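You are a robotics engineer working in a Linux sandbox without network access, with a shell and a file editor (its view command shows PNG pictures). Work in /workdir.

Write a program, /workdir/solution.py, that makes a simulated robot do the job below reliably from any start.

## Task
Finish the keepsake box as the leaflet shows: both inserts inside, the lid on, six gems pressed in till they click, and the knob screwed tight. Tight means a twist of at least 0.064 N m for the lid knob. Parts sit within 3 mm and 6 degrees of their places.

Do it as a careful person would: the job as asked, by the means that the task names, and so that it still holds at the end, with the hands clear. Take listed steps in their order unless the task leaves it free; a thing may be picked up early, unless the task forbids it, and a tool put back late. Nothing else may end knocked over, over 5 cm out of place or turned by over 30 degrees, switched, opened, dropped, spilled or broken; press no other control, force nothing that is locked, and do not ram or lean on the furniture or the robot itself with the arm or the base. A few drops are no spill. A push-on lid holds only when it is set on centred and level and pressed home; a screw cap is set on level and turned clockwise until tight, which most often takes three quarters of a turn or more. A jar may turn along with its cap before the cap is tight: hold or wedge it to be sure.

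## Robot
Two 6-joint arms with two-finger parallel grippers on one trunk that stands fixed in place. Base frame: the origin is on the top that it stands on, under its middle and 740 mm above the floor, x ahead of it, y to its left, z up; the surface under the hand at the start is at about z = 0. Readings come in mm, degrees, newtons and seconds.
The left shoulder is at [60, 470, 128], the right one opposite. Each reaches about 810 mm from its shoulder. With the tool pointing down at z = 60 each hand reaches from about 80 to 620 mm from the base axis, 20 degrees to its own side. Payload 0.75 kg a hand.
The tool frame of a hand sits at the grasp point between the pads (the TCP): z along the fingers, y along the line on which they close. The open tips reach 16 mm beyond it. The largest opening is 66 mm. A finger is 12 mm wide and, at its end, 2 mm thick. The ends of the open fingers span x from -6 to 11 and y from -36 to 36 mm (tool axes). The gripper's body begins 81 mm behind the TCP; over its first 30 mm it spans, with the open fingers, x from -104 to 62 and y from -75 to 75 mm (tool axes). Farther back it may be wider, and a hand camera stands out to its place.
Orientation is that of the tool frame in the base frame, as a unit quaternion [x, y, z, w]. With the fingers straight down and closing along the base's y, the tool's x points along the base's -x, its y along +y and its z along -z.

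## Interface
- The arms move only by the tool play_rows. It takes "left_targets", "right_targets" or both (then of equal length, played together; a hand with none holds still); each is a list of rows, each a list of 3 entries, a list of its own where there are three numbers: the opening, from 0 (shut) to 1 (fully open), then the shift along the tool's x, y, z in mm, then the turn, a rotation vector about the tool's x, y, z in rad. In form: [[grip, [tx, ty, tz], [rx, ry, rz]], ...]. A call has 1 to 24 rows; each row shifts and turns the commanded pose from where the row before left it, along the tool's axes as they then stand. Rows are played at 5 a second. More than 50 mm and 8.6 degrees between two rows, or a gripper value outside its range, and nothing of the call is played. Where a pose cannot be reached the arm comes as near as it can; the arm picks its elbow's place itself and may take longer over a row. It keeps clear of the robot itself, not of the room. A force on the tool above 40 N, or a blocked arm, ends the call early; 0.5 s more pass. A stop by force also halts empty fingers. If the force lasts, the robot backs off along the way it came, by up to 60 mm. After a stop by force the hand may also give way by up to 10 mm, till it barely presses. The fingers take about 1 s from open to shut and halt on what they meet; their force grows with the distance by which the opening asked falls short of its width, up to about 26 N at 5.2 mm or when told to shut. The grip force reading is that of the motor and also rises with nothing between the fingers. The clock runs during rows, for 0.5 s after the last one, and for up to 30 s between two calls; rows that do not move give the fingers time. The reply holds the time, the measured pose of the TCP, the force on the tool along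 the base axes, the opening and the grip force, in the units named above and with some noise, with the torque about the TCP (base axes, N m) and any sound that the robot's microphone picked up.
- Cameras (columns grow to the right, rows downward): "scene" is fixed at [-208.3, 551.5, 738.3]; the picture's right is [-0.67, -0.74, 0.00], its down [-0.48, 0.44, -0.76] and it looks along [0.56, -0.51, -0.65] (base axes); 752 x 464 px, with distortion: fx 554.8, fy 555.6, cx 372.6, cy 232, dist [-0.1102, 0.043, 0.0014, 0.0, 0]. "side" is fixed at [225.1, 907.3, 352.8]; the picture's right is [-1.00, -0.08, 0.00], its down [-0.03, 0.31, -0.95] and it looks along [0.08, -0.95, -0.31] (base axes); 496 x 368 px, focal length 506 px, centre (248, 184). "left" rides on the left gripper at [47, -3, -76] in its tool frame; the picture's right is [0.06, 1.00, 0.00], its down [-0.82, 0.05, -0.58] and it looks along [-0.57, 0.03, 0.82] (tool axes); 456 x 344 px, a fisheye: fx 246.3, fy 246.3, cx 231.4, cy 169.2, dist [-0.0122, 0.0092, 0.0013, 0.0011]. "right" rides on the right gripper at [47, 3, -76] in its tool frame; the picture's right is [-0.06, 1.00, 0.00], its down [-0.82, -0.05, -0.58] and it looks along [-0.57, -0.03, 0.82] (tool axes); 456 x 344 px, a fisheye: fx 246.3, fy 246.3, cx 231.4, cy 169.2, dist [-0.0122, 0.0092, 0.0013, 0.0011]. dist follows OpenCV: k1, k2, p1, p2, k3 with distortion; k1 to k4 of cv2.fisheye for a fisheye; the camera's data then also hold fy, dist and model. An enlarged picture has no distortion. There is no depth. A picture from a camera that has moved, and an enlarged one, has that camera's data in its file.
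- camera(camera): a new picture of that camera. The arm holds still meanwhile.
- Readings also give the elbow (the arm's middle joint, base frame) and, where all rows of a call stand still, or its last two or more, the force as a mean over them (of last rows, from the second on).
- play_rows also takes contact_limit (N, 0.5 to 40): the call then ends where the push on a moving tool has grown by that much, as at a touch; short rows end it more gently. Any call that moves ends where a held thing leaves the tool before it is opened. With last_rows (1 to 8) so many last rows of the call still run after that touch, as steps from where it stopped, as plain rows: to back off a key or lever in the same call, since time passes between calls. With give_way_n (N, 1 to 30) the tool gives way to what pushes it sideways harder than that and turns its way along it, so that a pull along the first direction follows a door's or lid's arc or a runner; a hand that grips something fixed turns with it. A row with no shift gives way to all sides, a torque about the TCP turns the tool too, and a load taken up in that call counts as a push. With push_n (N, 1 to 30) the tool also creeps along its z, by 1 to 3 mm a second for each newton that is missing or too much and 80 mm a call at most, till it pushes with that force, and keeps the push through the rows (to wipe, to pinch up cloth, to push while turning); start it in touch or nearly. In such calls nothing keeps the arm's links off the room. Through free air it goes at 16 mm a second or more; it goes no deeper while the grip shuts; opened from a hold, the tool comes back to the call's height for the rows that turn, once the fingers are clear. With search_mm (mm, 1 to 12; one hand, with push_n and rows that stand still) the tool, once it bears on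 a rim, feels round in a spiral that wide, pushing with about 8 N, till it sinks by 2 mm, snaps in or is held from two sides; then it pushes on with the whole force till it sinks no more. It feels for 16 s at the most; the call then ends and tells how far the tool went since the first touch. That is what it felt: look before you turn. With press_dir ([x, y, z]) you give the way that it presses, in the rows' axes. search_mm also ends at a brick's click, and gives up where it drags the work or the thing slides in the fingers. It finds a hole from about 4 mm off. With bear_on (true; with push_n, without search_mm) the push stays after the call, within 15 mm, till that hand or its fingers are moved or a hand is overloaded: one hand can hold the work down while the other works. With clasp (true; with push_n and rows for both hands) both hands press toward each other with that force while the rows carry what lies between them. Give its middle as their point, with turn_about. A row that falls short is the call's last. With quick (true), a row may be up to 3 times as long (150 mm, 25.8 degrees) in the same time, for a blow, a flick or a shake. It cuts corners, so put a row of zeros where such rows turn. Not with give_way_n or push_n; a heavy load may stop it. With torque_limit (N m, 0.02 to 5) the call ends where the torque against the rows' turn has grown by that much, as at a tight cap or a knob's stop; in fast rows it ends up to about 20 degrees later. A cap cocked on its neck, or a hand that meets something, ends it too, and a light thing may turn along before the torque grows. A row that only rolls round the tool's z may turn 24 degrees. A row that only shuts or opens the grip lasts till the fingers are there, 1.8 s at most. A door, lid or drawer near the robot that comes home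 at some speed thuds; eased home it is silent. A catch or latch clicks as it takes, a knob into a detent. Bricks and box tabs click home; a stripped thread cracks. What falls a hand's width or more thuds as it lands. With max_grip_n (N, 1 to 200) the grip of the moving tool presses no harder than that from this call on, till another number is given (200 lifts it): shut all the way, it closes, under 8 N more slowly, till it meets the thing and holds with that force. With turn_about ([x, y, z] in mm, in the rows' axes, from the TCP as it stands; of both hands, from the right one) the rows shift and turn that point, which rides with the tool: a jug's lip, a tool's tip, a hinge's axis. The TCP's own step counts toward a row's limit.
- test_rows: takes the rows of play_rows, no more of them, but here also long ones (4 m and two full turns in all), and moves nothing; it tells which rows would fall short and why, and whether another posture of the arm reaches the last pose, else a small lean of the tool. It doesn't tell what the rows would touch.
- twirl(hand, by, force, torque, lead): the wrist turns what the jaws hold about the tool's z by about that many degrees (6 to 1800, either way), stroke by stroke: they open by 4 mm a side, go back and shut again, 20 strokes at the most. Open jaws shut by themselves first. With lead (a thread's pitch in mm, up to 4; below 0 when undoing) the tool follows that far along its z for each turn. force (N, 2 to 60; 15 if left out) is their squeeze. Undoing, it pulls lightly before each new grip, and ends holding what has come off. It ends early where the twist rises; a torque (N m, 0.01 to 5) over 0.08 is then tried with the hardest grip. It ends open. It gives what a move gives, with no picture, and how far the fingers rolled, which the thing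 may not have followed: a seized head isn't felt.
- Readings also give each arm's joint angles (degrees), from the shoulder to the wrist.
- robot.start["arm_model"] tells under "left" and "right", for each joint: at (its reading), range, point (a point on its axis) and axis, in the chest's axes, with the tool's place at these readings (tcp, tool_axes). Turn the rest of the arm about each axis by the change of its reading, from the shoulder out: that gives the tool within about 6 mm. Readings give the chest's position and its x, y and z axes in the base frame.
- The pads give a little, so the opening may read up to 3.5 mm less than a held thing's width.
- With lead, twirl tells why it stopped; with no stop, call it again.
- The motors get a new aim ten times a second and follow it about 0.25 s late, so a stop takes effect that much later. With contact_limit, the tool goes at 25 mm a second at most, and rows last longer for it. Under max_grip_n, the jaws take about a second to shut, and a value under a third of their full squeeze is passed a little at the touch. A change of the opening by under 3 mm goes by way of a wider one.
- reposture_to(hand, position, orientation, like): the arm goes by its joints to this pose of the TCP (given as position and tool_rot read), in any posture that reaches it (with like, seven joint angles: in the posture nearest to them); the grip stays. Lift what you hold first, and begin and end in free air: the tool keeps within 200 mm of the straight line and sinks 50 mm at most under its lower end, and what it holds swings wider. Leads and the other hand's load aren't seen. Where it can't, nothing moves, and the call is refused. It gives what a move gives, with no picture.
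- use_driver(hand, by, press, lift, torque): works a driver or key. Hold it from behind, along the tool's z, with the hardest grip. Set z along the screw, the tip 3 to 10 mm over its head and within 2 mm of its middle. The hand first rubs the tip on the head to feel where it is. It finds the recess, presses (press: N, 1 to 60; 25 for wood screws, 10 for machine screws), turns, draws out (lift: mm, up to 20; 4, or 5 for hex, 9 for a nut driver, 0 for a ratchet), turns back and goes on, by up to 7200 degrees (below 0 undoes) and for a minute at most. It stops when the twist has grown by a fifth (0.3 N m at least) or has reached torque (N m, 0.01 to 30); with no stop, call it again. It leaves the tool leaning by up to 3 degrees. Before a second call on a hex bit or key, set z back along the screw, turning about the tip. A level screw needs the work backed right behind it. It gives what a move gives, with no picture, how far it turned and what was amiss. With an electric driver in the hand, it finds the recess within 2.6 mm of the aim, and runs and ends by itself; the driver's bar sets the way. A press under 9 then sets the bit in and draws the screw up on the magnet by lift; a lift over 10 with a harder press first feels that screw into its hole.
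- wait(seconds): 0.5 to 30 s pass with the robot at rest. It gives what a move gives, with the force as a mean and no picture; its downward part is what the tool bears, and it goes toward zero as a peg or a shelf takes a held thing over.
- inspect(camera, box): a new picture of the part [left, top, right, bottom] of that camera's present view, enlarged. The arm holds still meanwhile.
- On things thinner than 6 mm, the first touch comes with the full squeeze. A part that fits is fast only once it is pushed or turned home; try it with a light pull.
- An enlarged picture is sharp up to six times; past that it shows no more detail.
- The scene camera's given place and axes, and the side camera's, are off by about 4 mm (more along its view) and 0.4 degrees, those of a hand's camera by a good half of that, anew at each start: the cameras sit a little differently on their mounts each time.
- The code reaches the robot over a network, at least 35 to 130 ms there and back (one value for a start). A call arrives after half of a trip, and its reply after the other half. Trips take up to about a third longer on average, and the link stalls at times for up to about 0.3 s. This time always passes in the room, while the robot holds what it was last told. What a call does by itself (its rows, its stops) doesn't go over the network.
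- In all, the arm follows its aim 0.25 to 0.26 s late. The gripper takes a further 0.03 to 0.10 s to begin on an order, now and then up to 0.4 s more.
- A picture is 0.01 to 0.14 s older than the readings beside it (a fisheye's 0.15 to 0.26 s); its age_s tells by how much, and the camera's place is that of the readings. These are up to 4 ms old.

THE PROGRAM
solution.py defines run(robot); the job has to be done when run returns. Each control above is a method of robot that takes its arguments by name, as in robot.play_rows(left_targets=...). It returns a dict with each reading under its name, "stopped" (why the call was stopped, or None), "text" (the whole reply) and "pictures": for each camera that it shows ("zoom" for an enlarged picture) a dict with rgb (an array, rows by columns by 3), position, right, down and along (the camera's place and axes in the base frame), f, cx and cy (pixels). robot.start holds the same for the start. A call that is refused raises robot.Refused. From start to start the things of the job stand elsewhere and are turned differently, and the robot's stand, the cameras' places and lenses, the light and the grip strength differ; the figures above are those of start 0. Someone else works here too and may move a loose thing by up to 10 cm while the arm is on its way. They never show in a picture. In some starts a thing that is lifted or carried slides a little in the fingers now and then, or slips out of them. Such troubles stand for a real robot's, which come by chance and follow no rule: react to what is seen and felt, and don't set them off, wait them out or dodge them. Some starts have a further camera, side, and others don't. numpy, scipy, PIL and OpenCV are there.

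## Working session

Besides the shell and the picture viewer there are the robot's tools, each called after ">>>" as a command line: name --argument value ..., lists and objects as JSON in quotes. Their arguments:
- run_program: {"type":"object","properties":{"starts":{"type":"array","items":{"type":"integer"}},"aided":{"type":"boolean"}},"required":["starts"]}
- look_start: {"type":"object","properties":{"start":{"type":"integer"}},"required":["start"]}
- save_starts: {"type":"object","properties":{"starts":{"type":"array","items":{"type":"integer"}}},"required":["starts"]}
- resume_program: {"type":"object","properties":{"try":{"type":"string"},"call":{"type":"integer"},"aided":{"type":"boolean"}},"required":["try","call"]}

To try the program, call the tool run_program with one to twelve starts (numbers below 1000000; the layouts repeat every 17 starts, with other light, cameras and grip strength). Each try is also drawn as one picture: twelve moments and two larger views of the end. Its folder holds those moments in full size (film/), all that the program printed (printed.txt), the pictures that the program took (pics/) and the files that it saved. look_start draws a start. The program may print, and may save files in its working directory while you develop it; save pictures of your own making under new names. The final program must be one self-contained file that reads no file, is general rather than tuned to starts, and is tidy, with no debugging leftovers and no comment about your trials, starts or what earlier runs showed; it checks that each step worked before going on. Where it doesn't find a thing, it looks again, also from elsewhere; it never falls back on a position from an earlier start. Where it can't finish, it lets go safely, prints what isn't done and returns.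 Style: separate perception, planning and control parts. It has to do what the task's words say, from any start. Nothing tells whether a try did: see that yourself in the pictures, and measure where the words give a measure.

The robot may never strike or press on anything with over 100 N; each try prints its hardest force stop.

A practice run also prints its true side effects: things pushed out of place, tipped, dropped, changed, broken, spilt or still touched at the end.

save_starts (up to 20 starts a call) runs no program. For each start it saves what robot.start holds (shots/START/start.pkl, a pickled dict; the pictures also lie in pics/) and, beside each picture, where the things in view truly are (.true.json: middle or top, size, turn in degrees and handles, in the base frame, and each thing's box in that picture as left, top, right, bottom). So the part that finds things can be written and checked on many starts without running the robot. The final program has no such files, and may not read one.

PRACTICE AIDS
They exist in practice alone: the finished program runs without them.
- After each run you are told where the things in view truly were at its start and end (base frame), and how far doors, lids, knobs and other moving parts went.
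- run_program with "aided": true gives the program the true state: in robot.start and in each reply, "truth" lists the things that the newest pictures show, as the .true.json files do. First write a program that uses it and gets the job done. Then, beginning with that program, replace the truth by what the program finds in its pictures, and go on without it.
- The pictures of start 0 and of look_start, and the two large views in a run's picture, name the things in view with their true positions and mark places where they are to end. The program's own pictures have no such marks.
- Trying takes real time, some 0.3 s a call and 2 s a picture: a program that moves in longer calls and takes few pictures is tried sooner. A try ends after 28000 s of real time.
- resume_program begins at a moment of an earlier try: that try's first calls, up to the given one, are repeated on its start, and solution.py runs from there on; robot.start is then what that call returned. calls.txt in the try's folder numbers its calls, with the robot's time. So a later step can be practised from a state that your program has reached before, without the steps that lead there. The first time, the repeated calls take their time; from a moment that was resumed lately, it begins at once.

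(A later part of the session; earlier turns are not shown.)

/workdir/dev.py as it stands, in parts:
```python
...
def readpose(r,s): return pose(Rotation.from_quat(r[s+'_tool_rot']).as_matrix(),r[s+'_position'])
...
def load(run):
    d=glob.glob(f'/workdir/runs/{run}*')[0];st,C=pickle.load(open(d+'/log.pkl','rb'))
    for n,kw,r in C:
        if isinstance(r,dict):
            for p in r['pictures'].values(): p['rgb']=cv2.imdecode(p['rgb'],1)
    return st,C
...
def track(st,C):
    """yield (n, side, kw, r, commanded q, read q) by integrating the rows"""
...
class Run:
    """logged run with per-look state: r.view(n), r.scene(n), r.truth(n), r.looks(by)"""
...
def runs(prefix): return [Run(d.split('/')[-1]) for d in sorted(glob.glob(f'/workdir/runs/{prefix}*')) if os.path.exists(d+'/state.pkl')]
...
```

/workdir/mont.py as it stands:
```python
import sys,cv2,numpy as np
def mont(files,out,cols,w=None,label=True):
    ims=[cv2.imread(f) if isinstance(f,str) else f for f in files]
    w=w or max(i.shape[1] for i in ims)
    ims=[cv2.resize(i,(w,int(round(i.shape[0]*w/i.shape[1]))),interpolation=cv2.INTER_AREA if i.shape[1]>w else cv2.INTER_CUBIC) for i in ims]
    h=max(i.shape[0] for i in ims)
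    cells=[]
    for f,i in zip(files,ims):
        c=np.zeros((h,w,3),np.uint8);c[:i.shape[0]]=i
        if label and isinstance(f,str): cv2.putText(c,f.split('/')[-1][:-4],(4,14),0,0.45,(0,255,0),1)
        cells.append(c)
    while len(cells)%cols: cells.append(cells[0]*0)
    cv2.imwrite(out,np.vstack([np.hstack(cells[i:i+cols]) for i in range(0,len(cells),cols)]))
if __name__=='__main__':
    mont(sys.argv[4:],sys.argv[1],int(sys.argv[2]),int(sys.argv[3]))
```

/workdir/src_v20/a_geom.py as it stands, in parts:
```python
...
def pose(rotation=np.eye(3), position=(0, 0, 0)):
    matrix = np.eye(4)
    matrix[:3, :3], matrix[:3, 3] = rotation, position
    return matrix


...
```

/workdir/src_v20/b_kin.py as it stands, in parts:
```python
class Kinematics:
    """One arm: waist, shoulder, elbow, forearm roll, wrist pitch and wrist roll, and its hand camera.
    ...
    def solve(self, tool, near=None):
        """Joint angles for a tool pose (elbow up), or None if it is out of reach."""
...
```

>>> run_program --starts '[104,109,118,105,106,108,110,111,112,117]' --aided true

```text
start 104: the program ran to its end; ended at 1467 s after 606 calls; force stops 0; side effects: none; picture: runs/021_start104/film.png
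truly, at the start (base frame, mm): ring insert middle [224.0, 361.0, 20.0], turned 116.0 degrees; earring insert middle [186.0, -42.0, 19.0], turned 149.0 degrees; keepsake box lid middle [356.0, 384.0, 20.0], turned -74.0 degrees; oval gem middle [207.0, 269.0, 14.0], turned -180.0 degrees; oval gem middle [281.0, -292.0, 6.0], turned -41.0 degrees; square gem middle [96.0, -134.0, 6.0], turned 106.0 degrees; square gem middle [431.0, -258.0, 14.0], turned 49.0 degrees; round gem middle [421.0, 181.0, 14.0], turned 112.0 degrees; round gem middle [460.0, -185.0, 6.0], turned -171.0 degrees; lid knob middle [111.0, 87.0, 14.0], turned 93.0 degrees; yellow oval gem middle [270.0, -123.0, 14.0], turned -70.0 degrees; red square gem middle [215.0, -178.0, 14.0], turned -70.0 degrees; keepsake box middle [320.0, 87.0, 28.0], turned -90.0 degrees; keepsake box project board middle [300.0, 87.0, 4.0], turned -90.0 degrees; keepsake box leaflet middle [555.0, 90.0, 133.0], turned -91.0 degrees
truly, at the end (base frame, mm): ring insert middle [319.0, 144.0, 26.0], turned 88.0 degrees; earring insert middle [316.0, 42.0, 25.0], turned -92.0 degrees; keepsake box lid middle [317.0, 93.0, 54.0], turned -92.0 degrees; oval gem middle [318.0, 129.0, 64.0], turned -92.0 degrees; oval gem middle [316.0, 58.0, 64.0], turned 87.0 degrees; square gem middle [319.0, 155.0, 64.0], turned -3.0 degrees; square gem middle [315.0, 32.0, 64.0], turned -3.0 degrees; round gem middle [320.0, 180.0, 64.0], turned 86.0 degrees; round gem middle [314.0, 7.0, 64.0], turned -53.0 degrees; lid knob middle [317.0, 93.0, 71.0], turned 121.0 degrees; pink t-shirt middle [276.0, 626.0, 32.0], its own corners (two of the hem, then the upper outer ends) [[191.0, 612.0, 2.0], [268.0, 630.0, 1.0], [324.0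, 528.0, 1.0], [219.0, 700.0, 1.0]], the middle of its top edge [366.0, 599.0, 2.0], 20% lying open; red square gem middle [215.0, -178.0, 14.0], turned -70.0 degrees; yellow oval gem middle [270.0, -123.0, 14.0], turned -70.0 degrees; keepsake box middle [316.0, 93.0, 28.0], turned -92.0 degrees; keepsake box project board middle [300.0, 87.0, 4.0], turned -90.0 degrees
The keepsake box is finished.

start 109: the program ran to its end; ended at 1288 s after 567 calls; force stops 0; side effects: none; picture: runs/021_start109/film.png
truly, at the start (base frame, mm): ring insert middle [206.0, 394.0, 20.0], turned 38.0 degrees; earring insert middle [188.0, -282.0, 18.0], turned -139.0 degrees; keepsake box lid middle [354.0, 370.0, 20.0], turned -77.0 degrees; oval gem middle [155.0, 43.0, 14.0], turned 65.0 degrees; oval gem middle [247.0, -22.0, 14.0], turned -111.0 degrees; square gem middle [171.0, -202.0, 14.0], turned -30.0 degrees; square gem middle [197.0, 167.0, 14.0], turned 166.0 degrees; round gem middle [444.0, -251.0, 14.0], turned -178.0 degrees; round gem middle [254.0, 55.0, 14.0], turned 19.0 degrees; lid knob middle [344.0, -151.0, 22.0], turned -166.0 degrees; pink t-shirt middle [276.0, 626.0, 32.0], its own corners (two of the hem, then the upper outer ends) [[191.0, 612.0, 2.0], [268.0, 630.0, 1.0], [324.0, 528.0, 1.0], [219.0, 700.0, 1.0]], the middle of its top edge [366.0, 599.0, 2.0], 20% lying open; red square gem middle [215.0, -178.0, 14.0], turned -70.0 degrees; yellow oval gem middle [270.0, -123.0, 14.0], turned -70.0 degrees; keepsake box middle [320.0, 87.0, 28.0], turned -90.0 degrees
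truly, at the end (base frame, mm): ring insert middle [318.0, 141.0, 26.0], turned -91.0 degrees; earring insert middle [317.0, 38.0, 25.0], turned 89.0 degrees; keepsake box lid middle [317.0, 89.0, 54.0], turned -91.0 degrees; oval gem middle [316.0, 53.0, 64.0], turned 90.0 degrees; oval gem middle [318.0, 125.0, 64.0], turned -90.0 degrees; square gem middle [316.0, 27.0, 64.0], turned -2.0 degrees; square gem middle [318.0, 151.0, 64.0], turned 179.0 degrees; round gem middle [315.0, 2.0, 64.0], turned -124.0 degrees; round gem middle [319.0, 176.0, 64.0], turned -63.0 degrees; lid knob middle [317.0, 89.0, 71.0], turned -167.0 degrees; pink t-shirt middle [276.0, 626.0, 32.0], its own corners (two of the hem, then the upper outer ends) [[191.0, 612.0, 2.0], [268.0, 630.0, 1.0], [324.0, 528.0, 1.0], [219.0, 700.0, 1.0]], the middle of its top edge [366.0, 599.0, 2.0], 20% lying open; red square gem middle [215.0, -178.0, 14.0], turned -70.0 degrees; yellow oval gem middle [270.0, -123.0, 14.0], turned -70.0 degrees; keepsake box middle [317.0, 90.0, 28.0], turned -91.0 degrees; keepsake box project board middle [300.0, 87.0, 4.0], turned -90.0 degrees
The keepsake box is finished.

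start 118: the program ran to its end; ended at 1959 s after 805 calls; force stops 0; side effects: none; picture: runs/021_start118/film.png
truly, at the start (base frame, mm): ring insert middle [167.0, 255.0, 20.0], turned -97.0 degrees; earring insert middle [356.0, -94.0, 19.0], turned -173.0 degrees; keepsake box lid middle [233.0, 397.0, 20.0], turned -153.0 degrees; oval gem middle [265.0, 97.0, 14.0], turned 17.0 degrees; oval gem middle [457.0, -202.0, 11.0], turned -123.0 degrees; square gem middle [428.0, 1.0, 14.0], turned 113.0 degrees; square gem middle [162.0, -16.0, 14.0], turned -39.0 degrees; round gem middle [392.0, -335.0, 6.0], turned -48.0 degrees; round gem middle [367.0, -291.0, 6.0], turned 180.0 degrees; lid knob middle [488.0, -153.0, 14.0], turned 173.0 degrees; yellow oval gem middle [270.0, -123.0, 14.0], turned -70.0 degrees; keepsake box middle [320.0, 87.0, 28.0], turned -90.0 degrees; red square gem middle [215.0, -178.0, 14.0], turned -70.0 degrees; keepsake box project board middle [300.0, 87.0, 4.0], turned -90.0 degrees; keepsake box leaflet middle [552.0, 109.0, 133.0], turned -90.0 degrees; pink t-shirt middle [276.0, 627.0, 32.0], its own corners (two of the hem, then the upper outer ends) [[190.0, 612.0, 2.0], [267.0, 631.0, 1.0], [324.0, 528.0, 1.0], [219.0, 700.0, 1.0]], the middle of its top edge [365.0, 599.0, 2.0], 20% lying open
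truly, at the end (base frame, mm): ring insert middle [317.0, 139.0, 26.0], turned -89.0 degrees; earring insert middle [318.0, 37.0, 25.0], turned -89.0 degrees; keepsake box lid middle [317.0, 88.0, 54.0], turned 90.0 degrees; oval gem middle [317.0, 124.0, 64.0], turned 89.0 degrees; oval gem middle [317.0, 52.0, 64.0], turned -89.0 degrees; square gem middle [316.0, 150.0, 64.0], turned 1.0 degrees; square gem middle [317.0, 26.0, 64.0], turned -89.0 degrees; round gem middle [318.0, 1.0, 64.0], turned -25.0 degrees; round gem middle [316.0, 175.0, 64.0], turned 149.0 degrees; lid knob middle [317.0, 88.0, 71.0], turned -179.0 degrees; pink t-shirt middle [276.0, 627.0, 32.0], its own corners (two of the hem, then the upper outer ends) [[190.0, 612.0, 2.0], [267.0, 631.0, 1.0], [324.0, 528.0, 1.0], [219.0, 700.0, 1.0]], the middle of its top edge [365.0, 599.0, 2.0], 20% lying open; red square gem middle [215.0, -178.0, 14.0], turned -70.0 degrees; yellow oval gem middle [270.0, -123.0, 14.0], turned -70.0 degrees; keepsake box middle [317.0, 88.0, 28.0], turned -89.0 degrees; keepsake box project board middle [300.0, 87.0, 4.0], turned -90.0 degrees
Fitting the left oval gem: the oval gem isn't where it was.
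Fitting the right oval gem: the oval gem slipped out of the fingers.
Fitting the right oval gem: the oval gem slipped out of the fingers.
The keepsake box is finished.

start 105: the program ran to its end; ended at 1735 s after 699 calls; force stops 0; side effects: none; picture: runs/021_start105/film.png
truly, at the start (base frame, mm): ring insert middle [218.0, 71.0, 20.0], turned 63.0 degrees; earring insert middle [264.0, -305.0, 19.0], turned 12.0 degrees; keepsake box lid middle [261.0, 245.0, 20.0], turned -23.0 degrees; oval gem middle [240.0, -166.0, 14.0], turned -29.0 degrees; oval gem middle [221.0, -71.0, 14.0], turned 149.0 degrees; square gem middle [145.0, 21.0, 6.0], turned 132.0 degrees; square gem middle [442.0, -145.0, 14.0], turned -155.0 degrees; round gem middle [115.0, -157.0, 6.0], turned -147.0 degrees; round gem middle [490.0, -276.0, 14.0], turned -92.0 degrees; lid knob middle [342.0, -220.0, 22.0], turned 117.0 degrees; yellow oval gem middle [320.0, -173.0, 14.0], turned -70.0 degrees; red square gem middle [265.0, -228.0, 14.0], turned -70.0 degrees; keepsake box middle [370.0, 37.0, 28.0], turned -90.0 degrees; keepsake box project board middle [350.0, 37.0, 4.0], turned -90.0 degrees; keepsake box leaflet middle [609.0, 1.0, 133.0], turned -90.0 degrees
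truly, at the end (base frame, mm): ring insert middle [368.0, 82.0, 26.0], turned 89.0 degrees; earring insert middle [369.0, -21.0, 25.0], turned 90.0 degrees; keepsake box lid middle [368.0, 30.0, 54.0], turned -90.0 degrees; oval gem middle [368.0, -6.0, 64.0], turned 89.0 degrees; oval gem middle [369.0, 66.0, 64.0], turned 87.0 degrees; square gem middle [369.0, 92.0, 64.0], turned 89.0 degrees; square gem middle [368.0, -32.0, 64.0], turned -91.0 degrees; round gem middle [369.0, 117.0, 64.0], turned 148.0 degrees; round gem middle [368.0, -57.0, 64.0], turned -45.0 degrees; lid knob middle [368.0, 30.0, 71.0], turned 85.0 degrees; red square gem middle [265.0, -228.0, 14.0], turned -70.0 degrees; pink t-shirt middle [326.0, 577.0, 32.0], its own corners (two of the hem, then the upper outer ends) [[240.0, 562.0, 2.0], [318.0, 581.0, 1.0], [374.0, 478.0, 1.0], [269.0, 650.0, 1.0]], the middle of its top edge [415.0, 549.0, 2.0], 20% lying open; yellow oval gem middle [320.0, -173.0, 14.0], turned -70.0 degrees; keepsake box project board middle [350.0, 37.0, 4.0], turned -90.0 degrees; keepsake box middle [368.0, 31.0, 28.0], turned -90.0 degrees
Fitting the right oval gem: the oval gem isn't in its seat.
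The keepsake box is finished.

start 106: the program ran to its end; ended at 1573 s after 656 calls; force stops 0; side effects: none; picture: runs/021_start106/film.png
truly, at the start (base frame, mm): ring insert middle [285.0, 319.0, 20.0], turned 148.0 degrees; earring insert middle [420.0, -400.0, 11.0], turned -49.0 degrees; keepsake box lid middle [269.0, 129.0, 20.0], turned 88.0 degrees; oval gem middle [292.0, 2.0, 14.0], turned 89.0 degrees; oval gem middle [227.0, -193.0, 14.0], turned 178.0 degrees; square gem middle [446.0, -67.0, 14.0], turned 139.0 degrees; square gem middle [205.0, 27.0, 14.0], turned 59.0 degrees; round gem middle [291.0, -394.0, 6.0], turned -90.0 degrees; round gem middle [259.0, -340.0, 6.0], turned 52.0 degrees; lid knob middle [219.0, -310.0, 22.0], turned -105.0 degrees; yellow oval gem middle [320.0, -173.0, 14.0], turned -70.0 degrees; keepsake box middle [370.0, 37.0, 28.0], turned -90.0 degrees; keepsake box project board middle [350.0, 37.0, 4.0], turned -90.0 degrees; red square gem middle [265.0, -228.0, 14.0], turned -70.0 degrees; keepsake box leaflet middle [605.0, 12.0, 133.0], turned -90.0 degrees
truly, at the end (base frame, mm): ring insert middle [369.0, 90.0, 26.0], turned 89.0 degrees; earring insert middle [367.0, -13.0, 25.0], turned 89.0 degrees; keepsake box lid middle [367.0, 39.0, 54.0], turned 89.0 degrees; oval gem middle [368.0, 75.0, 64.0], turned 89.0 degrees; oval gem middle [367.0, 3.0, 64.0], turned -89.0 degrees; square gem middle [367.0, -23.0, 64.0], turned -91.0 degrees; square gem middle [368.0, 101.0, 64.0], turned -1.0 degrees; round gem middle [367.0, -48.0, 64.0], turned -28.0 degrees; round gem middle [368.0, 126.0, 64.0], turned 0.0 degrees; lid knob middle [367.0, 39.0, 71.0],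 turned -44.0 degrees; red square gem middle [265.0, -228.0, 14.0], turned -70.0 degrees; pink t-shirt middle [326.0, 576.0, 32.0], its own corners (two of the hem, then the upper outer ends) [[241.0, 562.0, 2.0], [318.0, 580.0, 1.0], [374.0, 478.0, 1.0], [269.0, 650.0, 1.0]], the middle of its top edge [416.0, 549.0, 2.0], 20% lying open; yellow oval gem middle [320.0, -173.0, 14.0], turned -70.0 degrees; keepsake box middle [368.0, 38.0, 28.0], turned -90.0 degrees; keepsake box project board middle [350.0, 37.0, 4.0], turned -90.0 degrees
Fitting the right round gem: the hand was stopped on its way.
The keepsake box is finished.

start 108: the program ran to its end; ended at 1525 s after 633 calls; force stops 0; side effects: none; picture: runs/021_start108/film.png
truly, at the start (base frame, mm): ring insert middle [166.0, 253.0, 20.0], turned 69.0 degrees; earring insert middle [391.0, -307.0, 19.0], turned -73.0 degrees; keepsake box lid middle [316.0, 310.0, 20.0], turned 116.0 degrees; oval gem middle [140.0, 91.0, 8.0], turned -105.0 degrees; oval gem middle [99.0, -198.0, 6.0], turned 47.0 degrees; square gem middle [244.0, -359.0, 6.0], turned -11.0 degrees; square gem middle [333.0, -208.0, 14.0], turned -147.0 degrees; round gem middle [316.0, -103.0, 14.0], turned -60.0 degrees; round gem middle [218.0, -298.0, 14.0], turned 164.0 degrees; lid knob middle [167.0, -88.0, 22.0], turned 81.0 degrees; yellow oval gem middle [270.0, -173.0, 14.0], turned -70.0 degrees; red square gem middle [215.0, -228.0, 14.0], turned -70.0 degrees; keepsake box middle [320.0, 37.0, 28.0], turned -90.0 degrees; keepsake box project board middle [300.0, 37.0, 4.0], turned -90.0 degrees; keepsake box leaflet middle [554.0, 124.0, 133.0], turned -90.0 degrees
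truly, at the end (base frame, mm): ring insert middle [317.0, 91.0, 26.0], turned 89.0 degrees; earring insert middle [315.0, -12.0, 25.0], turned -91.0 degrees; keepsake box lid middle [315.0, 40.0, 54.0], turned 89.0 degrees; oval gem middle [316.0, 76.0, 64.0], turned -92.0 degrees; oval gem middle [315.0, 4.0, 64.0], turned -92.0 degrees; square gem middle [314.0, -22.0, 64.0], turned 89.0 degrees; square gem middle [316.0, 102.0, 64.0], turned 179.0 degrees; round gem middle [317.0, 127.0, 64.0], turned -148.0 degrees; round gem middle [314.0, -47.0, 64.0], turned -170.0 degrees; lid knob middle [315.0, 40.0, 71.0], turned 107.0 degrees; pink t-shirt middle [276.0, 576.0, 32.0], its own corners (two of the hem, then the upper outer ends) [[191.0, 562.0, 2.0], [268.0, 580.0, 1.0], [324.0, 478.0, 1.0], [219.0, 650.0, 1.0]], the middle of its top edge [366.0, 549.0, 2.0], 20% lying open; red square gem middle [215.0, -228.0, 14.0], turned -70.0 degrees; yellow oval gem middle [270.0, -173.0, 14.0], turned -70.0 degrees; keepsake box middle [316.0, 40.0, 28.0], turned -91.0 degrees; keepsake box project board middle [300.0, 37.0, 4.0], turned -90.0 degrees; keepsake box leaflet middle [554.0, 124.0, 133.0], turned -90.0 degrees
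Fitting the left round gem: the round gem isn't where it was.
The keepsake box is finished.

start 110: the program ran to its end; ended at 2116 s after 849 calls; force stops 0; side effects: none; picture: runs/021_start110/film.png
truly, at the start (base frame, mm): ring insert middle [403.0, 74.0, 20.0], turned -110.0 degrees; earring insert middle [152.0, -50.0, 19.0], turned -86.0 degrees; keepsake box lid middle [234.0, 360.0, 20.0], turned -88.0 degrees; oval gem middle [354.0, -190.0, 14.0], turned -77.0 degrees; oval gem middle [351.0, -62.0, 14.0], turned -154.0 degrees; square gem middle [409.0, -250.0, 14.0], turned -13.0 degrees; square gem middle [197.0, 107.0, 14.0], turned -179.0 degrees; round gem middle [208.0, -258.0, 14.0], turned 72.0 degrees; round gem middle [351.0, -299.0, 6.0], turned -11.0 degrees; lid knob middle [409.0, -81.0, 22.0], turned 69.0 degrees; keepsake box middle [320.0, 87.0, 28.0], turned -90.0 degrees; yellow oval gem middle [270.0, -123.0, 14.0], turned -70.0 degrees; keepsake box project board middle [300.0, 87.0, 4.0], turned -90.0 degrees; red square gem middle [215.0, -178.0, 14.0], turned -70.0 degrees; keepsake box leaflet middle [553.0, 87.0, 133.0], turned -89.0 degrees
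truly, at the end (base frame, mm): ring insert middle [307.0, 150.0, 26.0], turned -87.0 degrees; earring insert middle [314.0, 48.0, 25.0], turned 93.0 degrees; keepsake box lid middle [310.0, 99.0, 54.0], turned -87.0 degrees; oval gem middle [312.0, 63.0, 64.0], turned 92.0 degrees; oval gem middle [308.0, 135.0, 64.0], turned -87.0 degrees; square gem middle [313.0, 37.0, 64.0], turned 92.0 degrees; square gem middle [307.0, 161.0, 64.0], turned -178.0 degrees; round gem middle [306.0, 186.0, 64.0], turned 64.0 degrees; round gem middle [314.0, 12.0, 64.0], turned -87.0 degrees; lid knob middle [310.0, 99.0, 71.0], turned 43.0 degrees; pink t-shirt middle [276.0, 626.0, 32.0], its own corners (two of the hem, then the upper outer ends) [[191.0, 612.0, 2.0], [268.0, 630.0, 1.0], [324.0, 528.0, 1.0], [219.0, 700.0, 1.0]], the middle of its top edge [366.0, 599.0, 2.0], 20% lying open; red square gem middle [215.0, -178.0, 14.0], turned -70.0 degrees; yellow oval gem middle [270.0, -123.0, 14.0], turned -70.0 degrees; keepsake box middle [310.0, 98.0, 28.0], turned -87.0 degrees; keepsake box project board middle [300.0, 87.0, 4.0], turned -90.0 degrees
Fitting the lid: the fingers missed the lid.
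Fitting the left oval gem: the oval gem isn't in its seat.
The keepsake box is finished.

start 111: the program ran to its end; ended at 1866 s after 742 calls; force stops 0; side effects: none; picture: runs/021_start111/film.png
truly, at the start (base frame, mm): ring insert middle [289.0, 309.0, 20.0], turned 59.0 degrees; earring insert middle [447.0, -366.0, 19.0], turned 90.0 degrees; keepsake box lid middle [402.0, 254.0, 20.0], turned 87.0 degrees; oval gem middle [268.0, -379.0, 12.0], turned 15.0 degrees; oval gem middle [268.0, -149.0, 14.0], turned -122.0 degrees; square gem middle [208.0, -247.0, 14.0], turned 27.0 degrees; square gem middle [531.0, -314.0, 6.0], turned -137.0 degrees; round gem middle [447.0, -43.0, 14.0], turned 52.0 degrees; round gem middle [153.0, -212.0, 6.0], turned 106.0 degrees; lid knob middle [313.0, -104.0, 22.0], turned 88.0 degrees; yellow oval gem middle [320.0, -223.0, 14.0], turned -70.0 degrees; keepsake box middle [370.0, -13.0, 28.0], turned -90.0 degrees; keepsake box project board middle [350.0, -13.0, 4.0], turned -90.0 degrees; red square gem middle [265.0, -278.0, 14.0], turned -70.0 degrees; keepsake box leaflet middle [605.0, -14.0, 133.0], turned -89.0 degrees; pink t-shirt middle [326.0, 526.0, 32.0], its own corners (two of the hem, then the upper outer ends) [[241.0, 512.0, 2.0], [318.0, 530.0, 1.0], [374.0, 428.0, 1.0], [269.0, 600.0, 1.0]], the middle of its top edge [416.0, 499.0, 2.0], 20% lying open
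truly, at the end (base frame, mm): ring insert middle [373.0, 38.0, 26.0], turned 89.0 degrees; earring insert middle [369.0, -64.0, 25.0], turned 88.0 degrees; keepsake box lid middle [372.0, -13.0, 54.0], turned 88.0 degrees; oval gem middle [370.0, -49.0, 64.0], turned -91.0 degrees; oval gem middle [373.0, 23.0, 64.0], turned 90.0 degrees; square gem middle [373.0, 49.0, 64.0], turned 88.0 degrees; square gem middle [370.0, -75.0, 64.0], turned -1.0 degrees; round gem middle [374.0, 74.0, 64.0], turned -34.0 degrees; round gem middle [369.0, -100.0, 64.0], turned 104.0 degrees; lid knob middle [372.0, -13.0, 71.0], turned 147.0 degrees; red square gem middle [265.0, -278.0, 14.0], turned -70.0 degrees; pink t-shirt middle [326.0, 526.0, 32.0], its own corners (two of the hem, then the upper outer ends) [[241.0, 512.0, 2.0], [318.0, 530.0, 1.0], [374.0, 428.0, 1.0], [269.0, 600.0, 1.0]], the middle of its top edge [416.0, 499.0, 2.0], 20% lying open; yellow oval gem middle [320.0, -223.0, 14.0], turned -70.0 degrees
The keepsake box is finished.

start 112: the program ran to its end; ended at 1653 s after 685 calls; force stops 0; side effects: none; picture: runs/021_start112/film.png
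truly, at the start (base frame, mm): ring insert middle [182.0, 256.0, 20.0], turned 105.0 degrees; earring insert middle [402.0, 15.0, 19.0], turned -97.0 degrees; keepsake box lid middle [302.0, 386.0, 20.0], turned 88.0 degrees; oval gem middle [316.0, -269.0, 14.0], turned -3.0 degrees; oval gem middle [160.0, -168.0, 14.0], turned 2.0 degrees; square gem middle [396.0, -130.0, 14.0], turned -47.0 degrees; square gem middle [265.0, -188.0, 14.0], turned 70.0 degrees; round gem middle [294.0, -346.0, 6.0], turned 23.0 degrees; round gem middle [171.0, 99.0, 14.0], turned -83.0 degrees; lid knob middle [446.0, -271.0, 22.0], turned 152.0 degrees; keepsake box middle [320.0, 87.0, 28.0], turned -90.0 degrees; keepsake box project board middle [300.0, 87.0, 4.0], turned -90.0 degrees; yellow oval gem middle [270.0, -123.0, 14.0], turned -70.0 degrees; red square gem middle [215.0, -178.0, 14.0], turned -70.0 degrees; keepsake box leaflet middle [559.0, 72.0, 133.0], turned -91.0 degrees
truly, at the end (base frame, mm): ring insert middle [320.0, 138.0, 26.0], turned 89.0 degrees; earring insert middle [318.0, 36.0, 25.0], turned -91.0 degrees; keepsake box lid middle [319.0, 87.0, 54.0], turned 89.0 degrees; oval gem middle [319.0, 51.0, 64.0], turned 91.0 degrees; oval gem middle [320.0, 123.0, 64.0], turned 90.0 degrees; square gem middle [320.0, 149.0, 64.0], turned -1.0 degrees; square gem middle [318.0, 25.0, 64.0], turned -90.0 degrees; round gem middle [318.0, 0.0, 64.0], turned 60.0 degrees; round gem middle [321.0, 174.0, 64.0], turned -87.0 degrees; lid knob middle [319.0, 87.0, 71.0], turned -151.0 degrees; pink t-shirt middle [276.0, 626.0, 32.0], its own corners (two of the hem, then the upper outer ends) [[191.0, 612.0, 2.0], [268.0, 630.0, 1.0], [324.0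, 528.0, 1.0], [219.0, 700.0, 1.0]], the middle of its top edge [366.0, 599.0, 2.0], 20% lying open; red square gem middle [215.0, -178.0, 14.0], turned -70.0 degrees; yellow oval gem middle [270.0, -123.0, 14.0], turned -70.0 degrees; keepsake box middle [319.0, 87.0, 28.0], turned -91.0 degrees; keepsake box project board middle [300.0, 87.0, 4.0], turned -90.0 degrees
Fitting the ring insert: the ring insert isn't where it was.
The keepsake box is finished.

start 117: the program ran to its end; ended at 1614 s after 659 calls; force stops 0; side effects: none; picture: runs/021_start117/film.png
truly, at the start (base frame, mm): ring insert middle [265.0, 349.0, 20.0], turned 88.0 degrees; earring insert middle [299.0, -256.0, 19.0], turned 25.0 degrees; keepsake box lid middle [386.0, 327.0, 20.0], turned -94.0 degrees; oval gem middle [180.0, -32.0, 14.0], turned 140.0 degrees; oval gem middle [158.0, -314.0, 6.0], turned 40.0 degrees; square gem middle [422.0, 58.0, 14.0], turned 83.0 degrees; square gem middle [232.0, 121.0, 14.0], turned -74.0 degrees; round gem middle [372.0, 164.0, 14.0], turned -167.0 degrees; round gem middle [223.0, -5.0, 14.0], turned -137.0 degrees; lid knob middle [423.0, 23.0, 22.0], turned -5.0 degrees; keepsake box middle [320.0, 87.0, 28.0], turned -90.0 degrees; keepsake box project board middle [300.0, 87.0, 4.0], turned -90.0 degrees; yellow oval gem middle [270.0, -123.0, 14.0], turned -70.0 degrees; red square gem middle [215.0, -178.0, 14.0], turned -70.0 degrees; keepsake box leaflet middle [561.0, 39.0, 133.0], turned -89.0 degrees; pink t-shirt middle [276.0, 627.0, 32.0], its own corners (two of the hem, then the upper outer ends) [[190.0, 612.0, 2.0], [267.0, 631.0, 1.0], [324.0, 528.0, 1.0], [219.0, 700.0, 1.0]], the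 middle of its top edge [365.0, 599.0, 2.0], 20% lying open
truly, at the end (base frame, mm): ring insert middle [318.0, 141.0, 26.0], turned 89.0 degrees; earring insert middle [316.0, 39.0, 25.0], turned 89.0 degrees; keepsake box lid middle [316.0, 90.0, 54.0], turned -91.0 degrees; oval gem middle [317.0, 126.0, 64.0], turned -91.0 degrees; oval gem middle [315.0, 54.0, 64.0], turned 91.0 degrees; square gem middle [315.0, 28.0, 64.0], turned 88.0 degrees; square gem middle [317.0, 152.0, 64.0], turned -91.0 degrees; round gem middle [317.0, 177.0, 64.0], turned 117.0 degrees; round gem middle [314.0, 3.0, 64.0], turned -120.0 degrees; lid knob middle [316.0, 90.0, 71.0], turned -75.0 degrees; pink t-shirt middle [276.0, 627.0, 32.0], its own corners (two of the hem, then the upper outer ends) [[190.0, 612.0, 2.0], [267.0, 631.0, 1.0], [324.0, 528.0, 1.0], [219.0, 700.0, 1.0]], the middle of its top edge [365.0, 599.0, 2.0], 20% lying open; red square gem middle [215.0, -178.0, 14.0], turned -70.0 degrees; yellow oval gem middle [270.0, -123.0, 14.0], turned -70.0 degrees; keepsake box middle [316.0, 90.0, 28.0], turned -91.0 degrees; keepsake box project board middle [300.0, 87.0, 4.0], turned -90.0 degrees
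Fitting the knob: the knob slipped out of the fingers.
The keepsake box is finished.
```

```bash
cd /workdir && cp -r src src_v21 && export OMP_NUM_THREADS=1 && cat t58.py | head -30; python3 t58.py 021 2>&1 | cut -c1-220 | head -30; for s in 118 105 106 110 117; do echo == $s; grep -B4 "SETBACK" runs/021_start$s/notes.txt | cut -c1-170; done
```

```text
from dev import *
# what led to each "isn't where it was"
for r in runs(sys.argv[1]):
    L=[' '.join(l.split()) for l in open(r.dir+'/notes.txt')]
    for i,l in enumerate(L):
        if 'SETBACK' in l and "where it was" in l:
            n=int(l.split()[0]);e=r.S[n];k=l.split(' the ')[-1].split(" isn't")[0]
            mine=[p[:2,3].round() for kk,p in e['loose'] if kk==k]
            print(r.name[-3:],n,e['by'],k,'|',L[i-1][:60] if L[i-1].startswith(str(n)) else '','|',*mine,'T',*[t['centre'][:3] for t in r.truth(n,k)])
108 386 pick round gem | 386 fit round gem 0.00 0.00 104 [ 0. 0. 0. 0. 0. -0.] | [220.  23.] [ 214. -296.] T [177.0, -36.0, 14.0] [218.0, -298.0, 14.0]
112 29 pick ring insert | 29 fit ring insert 0.21 0.15 187 [ -5.57 -10.43 1.67 -0.13 - | [180. 258.] T [197.0, 166.0, 20.0]
118 190 pick oval gem | 190 fit oval gem 0.00 0.00 124 [ 0. 0. 0. -0. 0. 0.] | [229. 112.] [ 458. -204.] T [223.0, 32.0, 14.0] [458.0, -202.0, 11.0]
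== 118
186 side left [1.55 1.22 0.83]
186 lies [228.82 112.2   14.42] 0.28 151.38
186 PLAN the left oval gem left 180 0 True 0.25 [325.04 122.26  57.85] 1.20
190 fit oval gem 0.00 0.00 124 [ 0.  0.  0. -0.  0.  0.]
190 SETBACK the left oval gem the oval gem isn't where it was
--
282 gripped 26.10 27.00
284 fit oval gem 0.56 0.51 103 [ 0.17  0.83  0.11 -0.18 -0.08  0.86]
284 hold [-0.15 -0.67  2.09  0.35  0.67 -0.73] 25.70
285 REPLY right None stopped in row 20 (right hand): the held thing left the tool; the commanded pose is now the measured one []
285 SETBACK the right oval gem the oval gem slipped out of the fingers
--
327 gripped 25.40 27.00
329 fit oval gem 0.96 0.23 102 [ 0.85 -0.34  0.34  0.85 -0.85 -0.57]
329 hold [ 0.34 -0.02 -0.85 -0.32  1.26  0.88] 25.40
332 REPLY right None stopped in row 6 (right hand): the held thing left the tool; the commanded pose is now the measured one []
332 SETBACK the right oval gem the oval gem slipped out of the fingers
== 105
231 down [-0.26 -0.3   2.5  -0.05 -0.03 -0.01]
238 tie [0.82 0.85] [-0.68 -1.49 -2.2 ] [ 1.26 -1.64 -2.94]
238 seated oval gem [0.2  0.24 0.14 0.2  0.1  0.32 0.32 0.2 ] 89 [-0.09  0.43 -2.63 -0.09  0.29 -0.05] [0.42 0.54]
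238 SEATED? the right oval gem False [373.0, -10.0, 67.0] 0 118.00
238 SETBACK the right oval gem the oval gem isn't in its seat
== 106
424 REPLY left snap None []
424 tip press [-0.24 -0.57  0.44  0.19  0.19  0.34] 1
428 examine round gem right [0.6  0.58 0.51] [  0.03 179.91  88.75]
431 REPLY right None stopped in row 4 (right hand): the arm was blocked; the commanded pose is now the measured one []
431 SETBACK the right round gem the hand was stopped on its way
== 110
104 fit lid 0.91 0.89 1135 [ 0.24 -0.13 -0.11  0.02 -0.21 -0.01]
104 poised 0 0.46 [0.   0.13 0.2 ]
107 lowered [-0.71 -1.47 -0.8  -0.18  0.22  0.26]
108 gripped 18.90 58.00
109 SETBACK the lid the fingers missed the lid
--
228 down [ 2.1  -0.95  0.32  0.24  1.24  0.14]
234 tie [0.82 0.9 ] [-0.31  0.06  1.55] [ 0.94 -0.19  1.4 ]
234 seated oval gem [0.48 0.4  0.45 0.46 0.41 0.4  0.44 0.42] 102 [-0.   -0.97  0.53  0.46 -0.    0.82] [0.98 0.94]
234 SEATED? the left oval gem False [309.0, 134.0, 66.0] 15 -116.00
234 SETBACK the left oval gem the oval gem isn't in its seat
== 117
450 poised 5 1.21 [-0.08 -0.14  0.06]
453 lowered [ 0.12 -0.04  0.44 -0.29 -0.39  0.11]
454 gripped 22.30 23.15
455 REPLY left None stopped in row 9 (left hand): the held thing left the tool; the commanded pose is now the measured one []
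455 SETBACK the knob the knob slipped out of the fingers
```

```bash
cd /workdir && export OMP_NUM_THREADS=1 && cat dev.py | head -70; cat > t70.py <<'E'
from dev import *
r=Run('runs/021_start106') if 0 else [x for x in runs('021') if x.name.endswith('106')][0]
start,C=pickle.load(open(r.dir+'/log.pkl','rb'))
for n in range(426,434):
    name,kw,c=C[n]
    print(n+1,name,len(kw.get('right_targets',[])),c['time'],c['right_position'],c['right_joint angles'],c['right_wrist_force'],c['stopped'])
print(C[430][2]['text'][:900])
for row in C[430][1]['right_targets'][:8]: print(np.round(row[1],1),np.degrees(row[2]).round(1))
E
python3 t70.py
```

```text
import glob,sys,pickle,json,os
for _f in sorted(glob.glob('/workdir/src/[a-y]_*.py')):
    exec(compile(open(_f).read(),_f,'exec'),globals())
np.set_printoptions(precision=2,suppress=True,linewidth=170)
def start(s): return pickle.load(open(f'/workdir/shots/{s}/start.pkl','rb'))
def readpose(r,s): return pose(Rotation.from_quat(r[s+'_tool_rot']).as_matrix(),r[s+'_position'])
from mont import mont
def draw(view,shape,place,im=None,col=(0,255,0),screens=(),up=1):
    if im is None:
        im=np.ascontiguousarray(view.rgb[:,:,::-1].astype(np.uint8))
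        if up!=1: im=cv2.resize(im,None,fx=up,fy=up,interpolation=cv2.INTER_CUBIC)
    eye=apply(inverse(place),view.eye)
    for pts,d,w in shape.contours(eye,5/view.scale(place[:3,3])/up):
        if not len(pts): continue
        P=apply(place,pts);keep=view.sees(P,screens)
        for u,v in (view.pixels(P)[keep]+0.5)*up-0.5:
            if 0<=u<im.shape[1]-1 and 0<=v<im.shape[0]-1: im[int(round(v)),int(round(u))]=col
    return im
S9=[23,25,26,28,30,31,33,18]
def log9(s): return pickle.load(open(f'/workdir/runs/009_start{s}/log.pkl','rb'))
def picof(e): return list(e['r']['pictures'].values())[0]

def handviews(s):
    st,L=log9(s);M={side:Kinematics(st,side) for side in('left','right')};V=[]
    for e in L:
        if e.get('pic'):
            v=HandView(picof(e),M[e['side']],e['q'],e['last'][e['side']+'_grip_width']);v.tag=e['tag'];v.thing=e.get('thing');v.side=e['side'];V.append(v)
    return st,M,V,L[-1]['things']
def load(run):
    d=glob.glob(f'/workdir/runs/{run}*')[0];st,C=pickle.load(open(d+'/log.pkl','rb'))
    for n,kw,r in C:
        if isinstance(r,dict):
            for p in r['pictures'].values(): p['rgb']=cv2.imdecode(p['rgb'],1)
    return st,C
def pics(run,ns,cols=4,w=340,gamma=.8):
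    st,C=load(run);ims=[]
    for n in ns:
        while not C[n-1][2]['pictures']: n+=1
        im=np.ascontiguousarray((255*(list(C[n-1][2]['pictures'].values())[0]['rgb'][:,:,::-1]/255.)**gamma).astype(np.uint8));cv2.putText(im,str(n),(4,20),0,.7,(0,255,0),2);ims.append(im)
    mont(ims,'/workdir/v/a.png',cols,w)
def extra(r): return [l for l in r['text'].split('\n') if not l.startswith(('left_','right_','chest','time','left joints','right joints'))]
def track(st,C):
    """yield (n, side, kw, r, commanded q, read q) by integrating the rows"""
    K={s:Kinematics(st,s) for s in('left','right')};T={s:readpose(st,s) for s in K}
    for i,(n,kw,r) in enumerate(C):
        for s in K:
            if s+'_targets' in kw and isinstance(r,dict):
                for g,t,w in kw[s+'_targets']: T[s]=T[s]@pose(Rotation.from_rotvec(w).as_matrix(),t)
                q=K[s].solve(readpose(r,s),near=K[s].from_readings(r[s+'_joint angles']))
                if r['stopped'] or 'push_n' in kw or 'out of reach' in r['text']: T[s]=readpose(r,s)
                yield i+1,s,kw,r,K[s].solve(T[s],near=q),q
S16=[40,42,43,45,48,50]
def run16(s):
    st,C=load(f'016_start{s}');OUT,cal,truths,off=pickle.load(open(f'/workdir/runs/016_start{s}/out.pkl','rb'))
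    M={side:Kinematics(st,side) for side in('left','right')}
    for k,m in M.items(): m.offsets,m.mount=cal[k]
    V=[]
    for tag,n,side,q,w,t in OUT:
        v=HandView(list(C[n-1][2]['pictures'].values())[0],M[side],q,w);v.tag=tag;v.t=t;v.side=side;V.append(v)
    return st,C,M,V,truths,off
def bgr(v,g=.8): return np.ascontiguousarray((255*(v.rgb[:,:,::-1]/255.)**g).astype(np.uint8))
VERB=[0]
def note(*a):
    if VERB[0]: print('   #',*[('%.2f'%x if isinstance(x,float) else x) for x in a])
def kname(n): return {'keepsake box':'box','keepsake box lid':'lid','lid knob':'knob','keepsake box project board':'board','keepsake box leaflet':'leaflet','yellow oval gem':'spare yellow gem','red square gem':'spare red gem'}.get(n,n)
def d6(a,b): d=difference(a,b);d[3:]=np.degrees(d[3:]);return d
class Run:
    """logged run with per-look state: r.view(n), r.scene(n), r.truth(n), r.looks(by)"""
    def __init__(s,name):
        s.dir=sorted(glob.glob(f'/workdir/runs/{name}*'))[0];s.st,s.C=pickle.load(open(s.dir+'/log.pkl','rb'));s.S=pickle.load(open(s.dir+'/state.pkl','rb'));s.name=s.dir.split('/')[-1];s.M={}
427 play_rows 15 1049.8 [294.9, -388.0, 71.9] [19.8, -12.5, 0.0, 135.2, -0.9, 56.4, 16.0] [2.1, -1.9, 3.8] NoneTraceback (most recent call last):
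  File "/workdir/t70.py", line 6, in <module>
    print(n+1,name,len(kw.get('right_targets',[])),c['time'],c['right_position'],c['right_joint angles'],c['right_wrist_force'],c['stopped'])
                                                   ~^^^^^^^^
KeyError: 'time'
```

```bash
cd /workdir && export OMP_NUM_THREADS=1 && sed -n 70,110p dev.py; cat > t70.py <<'E'
from dev import *
r=Run('021_start106');C=r.C
for n in range(426,434):
    name,kw,c=C[n]
    if name=='play_rows': print(n+1,name,len(kw.get('right_targets',[])),c['time'],c['right_position'],c['right_joint angles'],c['right_wrist_force'],c['stopped'])
print(C[430][2]['text'][:1200])
for n,s,kw,rr,qa,q in track(r.st,C):
    if 428<=n<=431: print(n,s,qa,q)
K=Kinematics(r.st,'right')
T=readpose(C[429][2],'right')
for row in C[430][1]['right_targets']:
    T=T@pose(Rotation.from_rotvec(row[2]).as_matrix(),row[1]);print(T[:3,3],T[:3,2],K.solve(T))
E
python3 t70.py
```

```text
        s.dir=sorted(glob.glob(f'/workdir/runs/{name}*'))[0];s.st,s.C=pickle.load(open(s.dir+'/log.pkl','rb'));s.S=pickle.load(open(s.dir+'/state.pkl','rb'));s.name=s.dir.split('/')[-1];s.M={}
    def looks(s,by): return [n for n,e in s.S.items() if e['by']==by]
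    def view(s,n):
        e=s.S[n]
        if e['by']=='survey':
            later=[x for k,x in s.S.items() if k>n and x['side']==e['side'] and x['work']];c=later[0] if later else e
        else: c=e
        key=(e['side'],c['offsets'].tobytes())
        if key not in s.M: m=s.M[key]=Kinematics(s.st,e['side']);m.offsets,m.mount=c['offsets'],c['mount']
        p=list(s.C[n-1][2]['pictures'].values())[0]
        return HandView({**p,'rgb':cv2.imdecode(p['rgb'],1)},s.M[key],e['q'],e['width'])
    def scene(s,n):
        e=s.S[n];sc=Scene()
        if e['work']:
            sc.work=Thing(KINDS[e['work'][0]],e['work'][1].copy());sc.board=Thing(KINDS['board'],e['board']);sc.leaflet=Thing(KINDS['leaflet'],e['leaflet'])
        sc.fitted=[x for x in STEPS if x.label in e['fitted']];sc.loose=[Thing(KINDS[k],p.copy()) for k,p in e['loose']];return sc
    def truth(s,n,name=None): return [t for t in s.C[n-1][2].get('truth',[]) if name is None or kname(t['name'])==name]
    def notes(s,a,b):
        for l in open(s.dir+'/notes.txt'):
            if a<=int(l.split()[0])<=b: print(' '.join(l.split())[:150])
    def show(s,ns,cols=4,w=340):
        ims=[]
        for n in ns:
            while n not in s.S: n+=1
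            im=bgr(s.view(n));cv2.putText(im,str(n),(4,20),0,.7,(0,255,0),2);ims.append(im)
        mont(ims,'/workdir/v/a.png',cols,w)
def runs(prefix): return [Run(d.split('/')[-1]) for d in sorted(glob.glob(f'/workdir/runs/{prefix}*')) if os.path.exists(d+'/state.pkl')]
class FakeArm:
    def __init__(s,r,n,side):
        e=[x for k,x in r.S.items() if k<=n and x['side']==side][-1];s.side=side;s.model=Kinematics(r.st,side);s.model.offsets,s.model.mount=e['offsets'],e['mount'];s.q=s.aim=e['q'];s.parked=False;s.load=None;s.barred=[]
def arms_at(r,n): return [FakeArm(r,n,s) for s in('left','right')]
427 play_rows 15 1049.8 [294.9, -388.0, 71.9] [19.8, -12.5, 0.0, 135.2, -0.9, 56.4, 16.0] [2.1, -1.9, 3.8] None
429 play_rows 24 1055.8 [276.6, -448.2, 113.5] [-8.1, -14.4, 0.0, 130.4, 15.5, 76.9, -50.4] [0.1, 1.0, 2.7] None
430 play_rows 24 1061.2 [258.0, -510.3, 111.5] [-45.5, -9.2, 0.0, 136.1, 34.6, 84.6, -141.7] [7.3, 11.2, 8.2] None
431 play_rows 9 1062.4 [257.6, -509.9, 105.8] [-45.9, -8.6, 0.0, 137.0, 35.1, 83.4, -142.4] [-0.5, 1.6, -0.9] stopped in row 4 (right hand): the arm was blocked; the commanded pose is now the measured one
432 play_rows 6 1064.2 [255.4, -508.0, 109.1] [-45.9, -8.9, 0.0, 136.9, 35.0, 84.6, -142.3] [1.0, 1.6, -6.9] None
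433 play_rows 24 1069.7 [239.7, -454.7, 167.8] [-9.9, -23.4, 0.0, 127.3, 13.3, 91.7, -52.9] [-0.7, -0.2, -5.4] None
434 play_rows 21 1074.5 [228.7, -407.2, 214.3] [23.6, -33.3, 0.0, 122.9, -2.9, 91.9, 20.2] [1.5, -1.5, -5.6] None
time: 1062.4
left_position: [227.0, 393.0, 216.7]
left_tool_rot: [0.018, 0.999, -0.036, -0.001]
left_wrist_force: [-0.8, -1.4, 0.5]
left_moment: [0.1, 0.03, 0.1]
left_grip_width: 2.2
left_grip_force: 0.1
left_joint angles: [20.5, -34.6, 0.0, 123.2, 3.9, 90.1, 18.5]
left_elbow: [-53.0, 512.0, 409.0]
right_position: [257.6, -509.9, 105.8]
right_tool_rot: [-0.607, 0.697, 0.242, 0.297]
right_wrist_force: [-0.5, 1.6, -0.9]
right_moment: [-0.14, 0.01, -0.11]
right_grip_width: 65.9
right_grip_force: 0.0
right_joint angles: [-45.9, -8.6, 0.0, 137.0, 35.1, 83.4, -142.4]
right_elbow: [70.1, -480.1, 434.0]
right joints allow a turn about the tool's z of: [310.0, -30.0]
the right forearm leant on something, up to 29 N
chest position: [0.2, 0.0, 127.8]
chest axes: [[1.0, -0.0001, 0.0], [0.0001, 1.0, 0.0], [0.0, 0.0, 1.0]]
stops so far: 1
stopped in row 4 (right hand): the arm was blocked; the commanded pose is now the measured one
429 right [ -8.07 -14.14 130.32  14.5   77.14 -49.77] [ -8.03 -14.55 130.47  15.45  76.78 -50.28]
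430 right [ -48.84   -8.99  136.06   34.03   84.71 -140.84] [ -45.53   -9.29  136.1    34.59   84.64 -141.61]
431 right [ -45.93   -8.55  136.96   35.08   83.58 -142.33] [ -45.93   -8.55  136.96   35.08   83.58 -142.33]
[ 258.03 -510.18  107.64] [ 0.11  0.69 -0.71] [ -45.54   -8.75  136.49   34.7    83.91 -142.21]
[ 258.11 -509.91   98.64] [ 0.11  0.7  -0.71] [ -45.57   -7.42  137.35   34.96   82.19 -143.6 ]
[ 258.24 -509.52   85.81] [ 0.11  0.7  -0.71] [ -45.56   -5.39  138.45   35.36   79.72 -145.54]
[ 258.4  -509.15   72.99] [ 0.11  0.7  -0.71] [ -45.5    -3.24  139.4    35.79   77.23 -147.45]
[ 258.58 -508.79   60.19] [ 0.11  0.7  -0.71] [ -45.38   -0.95  140.21   36.26   74.73 -149.32]
[ 258.72 -508.54   51.24] [ 0.11  0.7  -0.71] [ -45.27    0.73  140.67   36.6    72.99 -150.6 ]
[ 258.78 -508.44   47.4 ] [ 0.11  0.7  -0.71] [ -45.21    1.46  140.85   36.76   72.24 -151.14]
[ 258.78 -508.44   47.4 ] [ 0.11  0.7  -0.71] [ -45.21    1.46  140.85   36.76   72.24 -151.14]
[ 258.78 -508.44   47.4 ] [ 0.11  0.7  -0.71] [ -45.21    1.46  140.85   36.76   72.24 -151.14]
```

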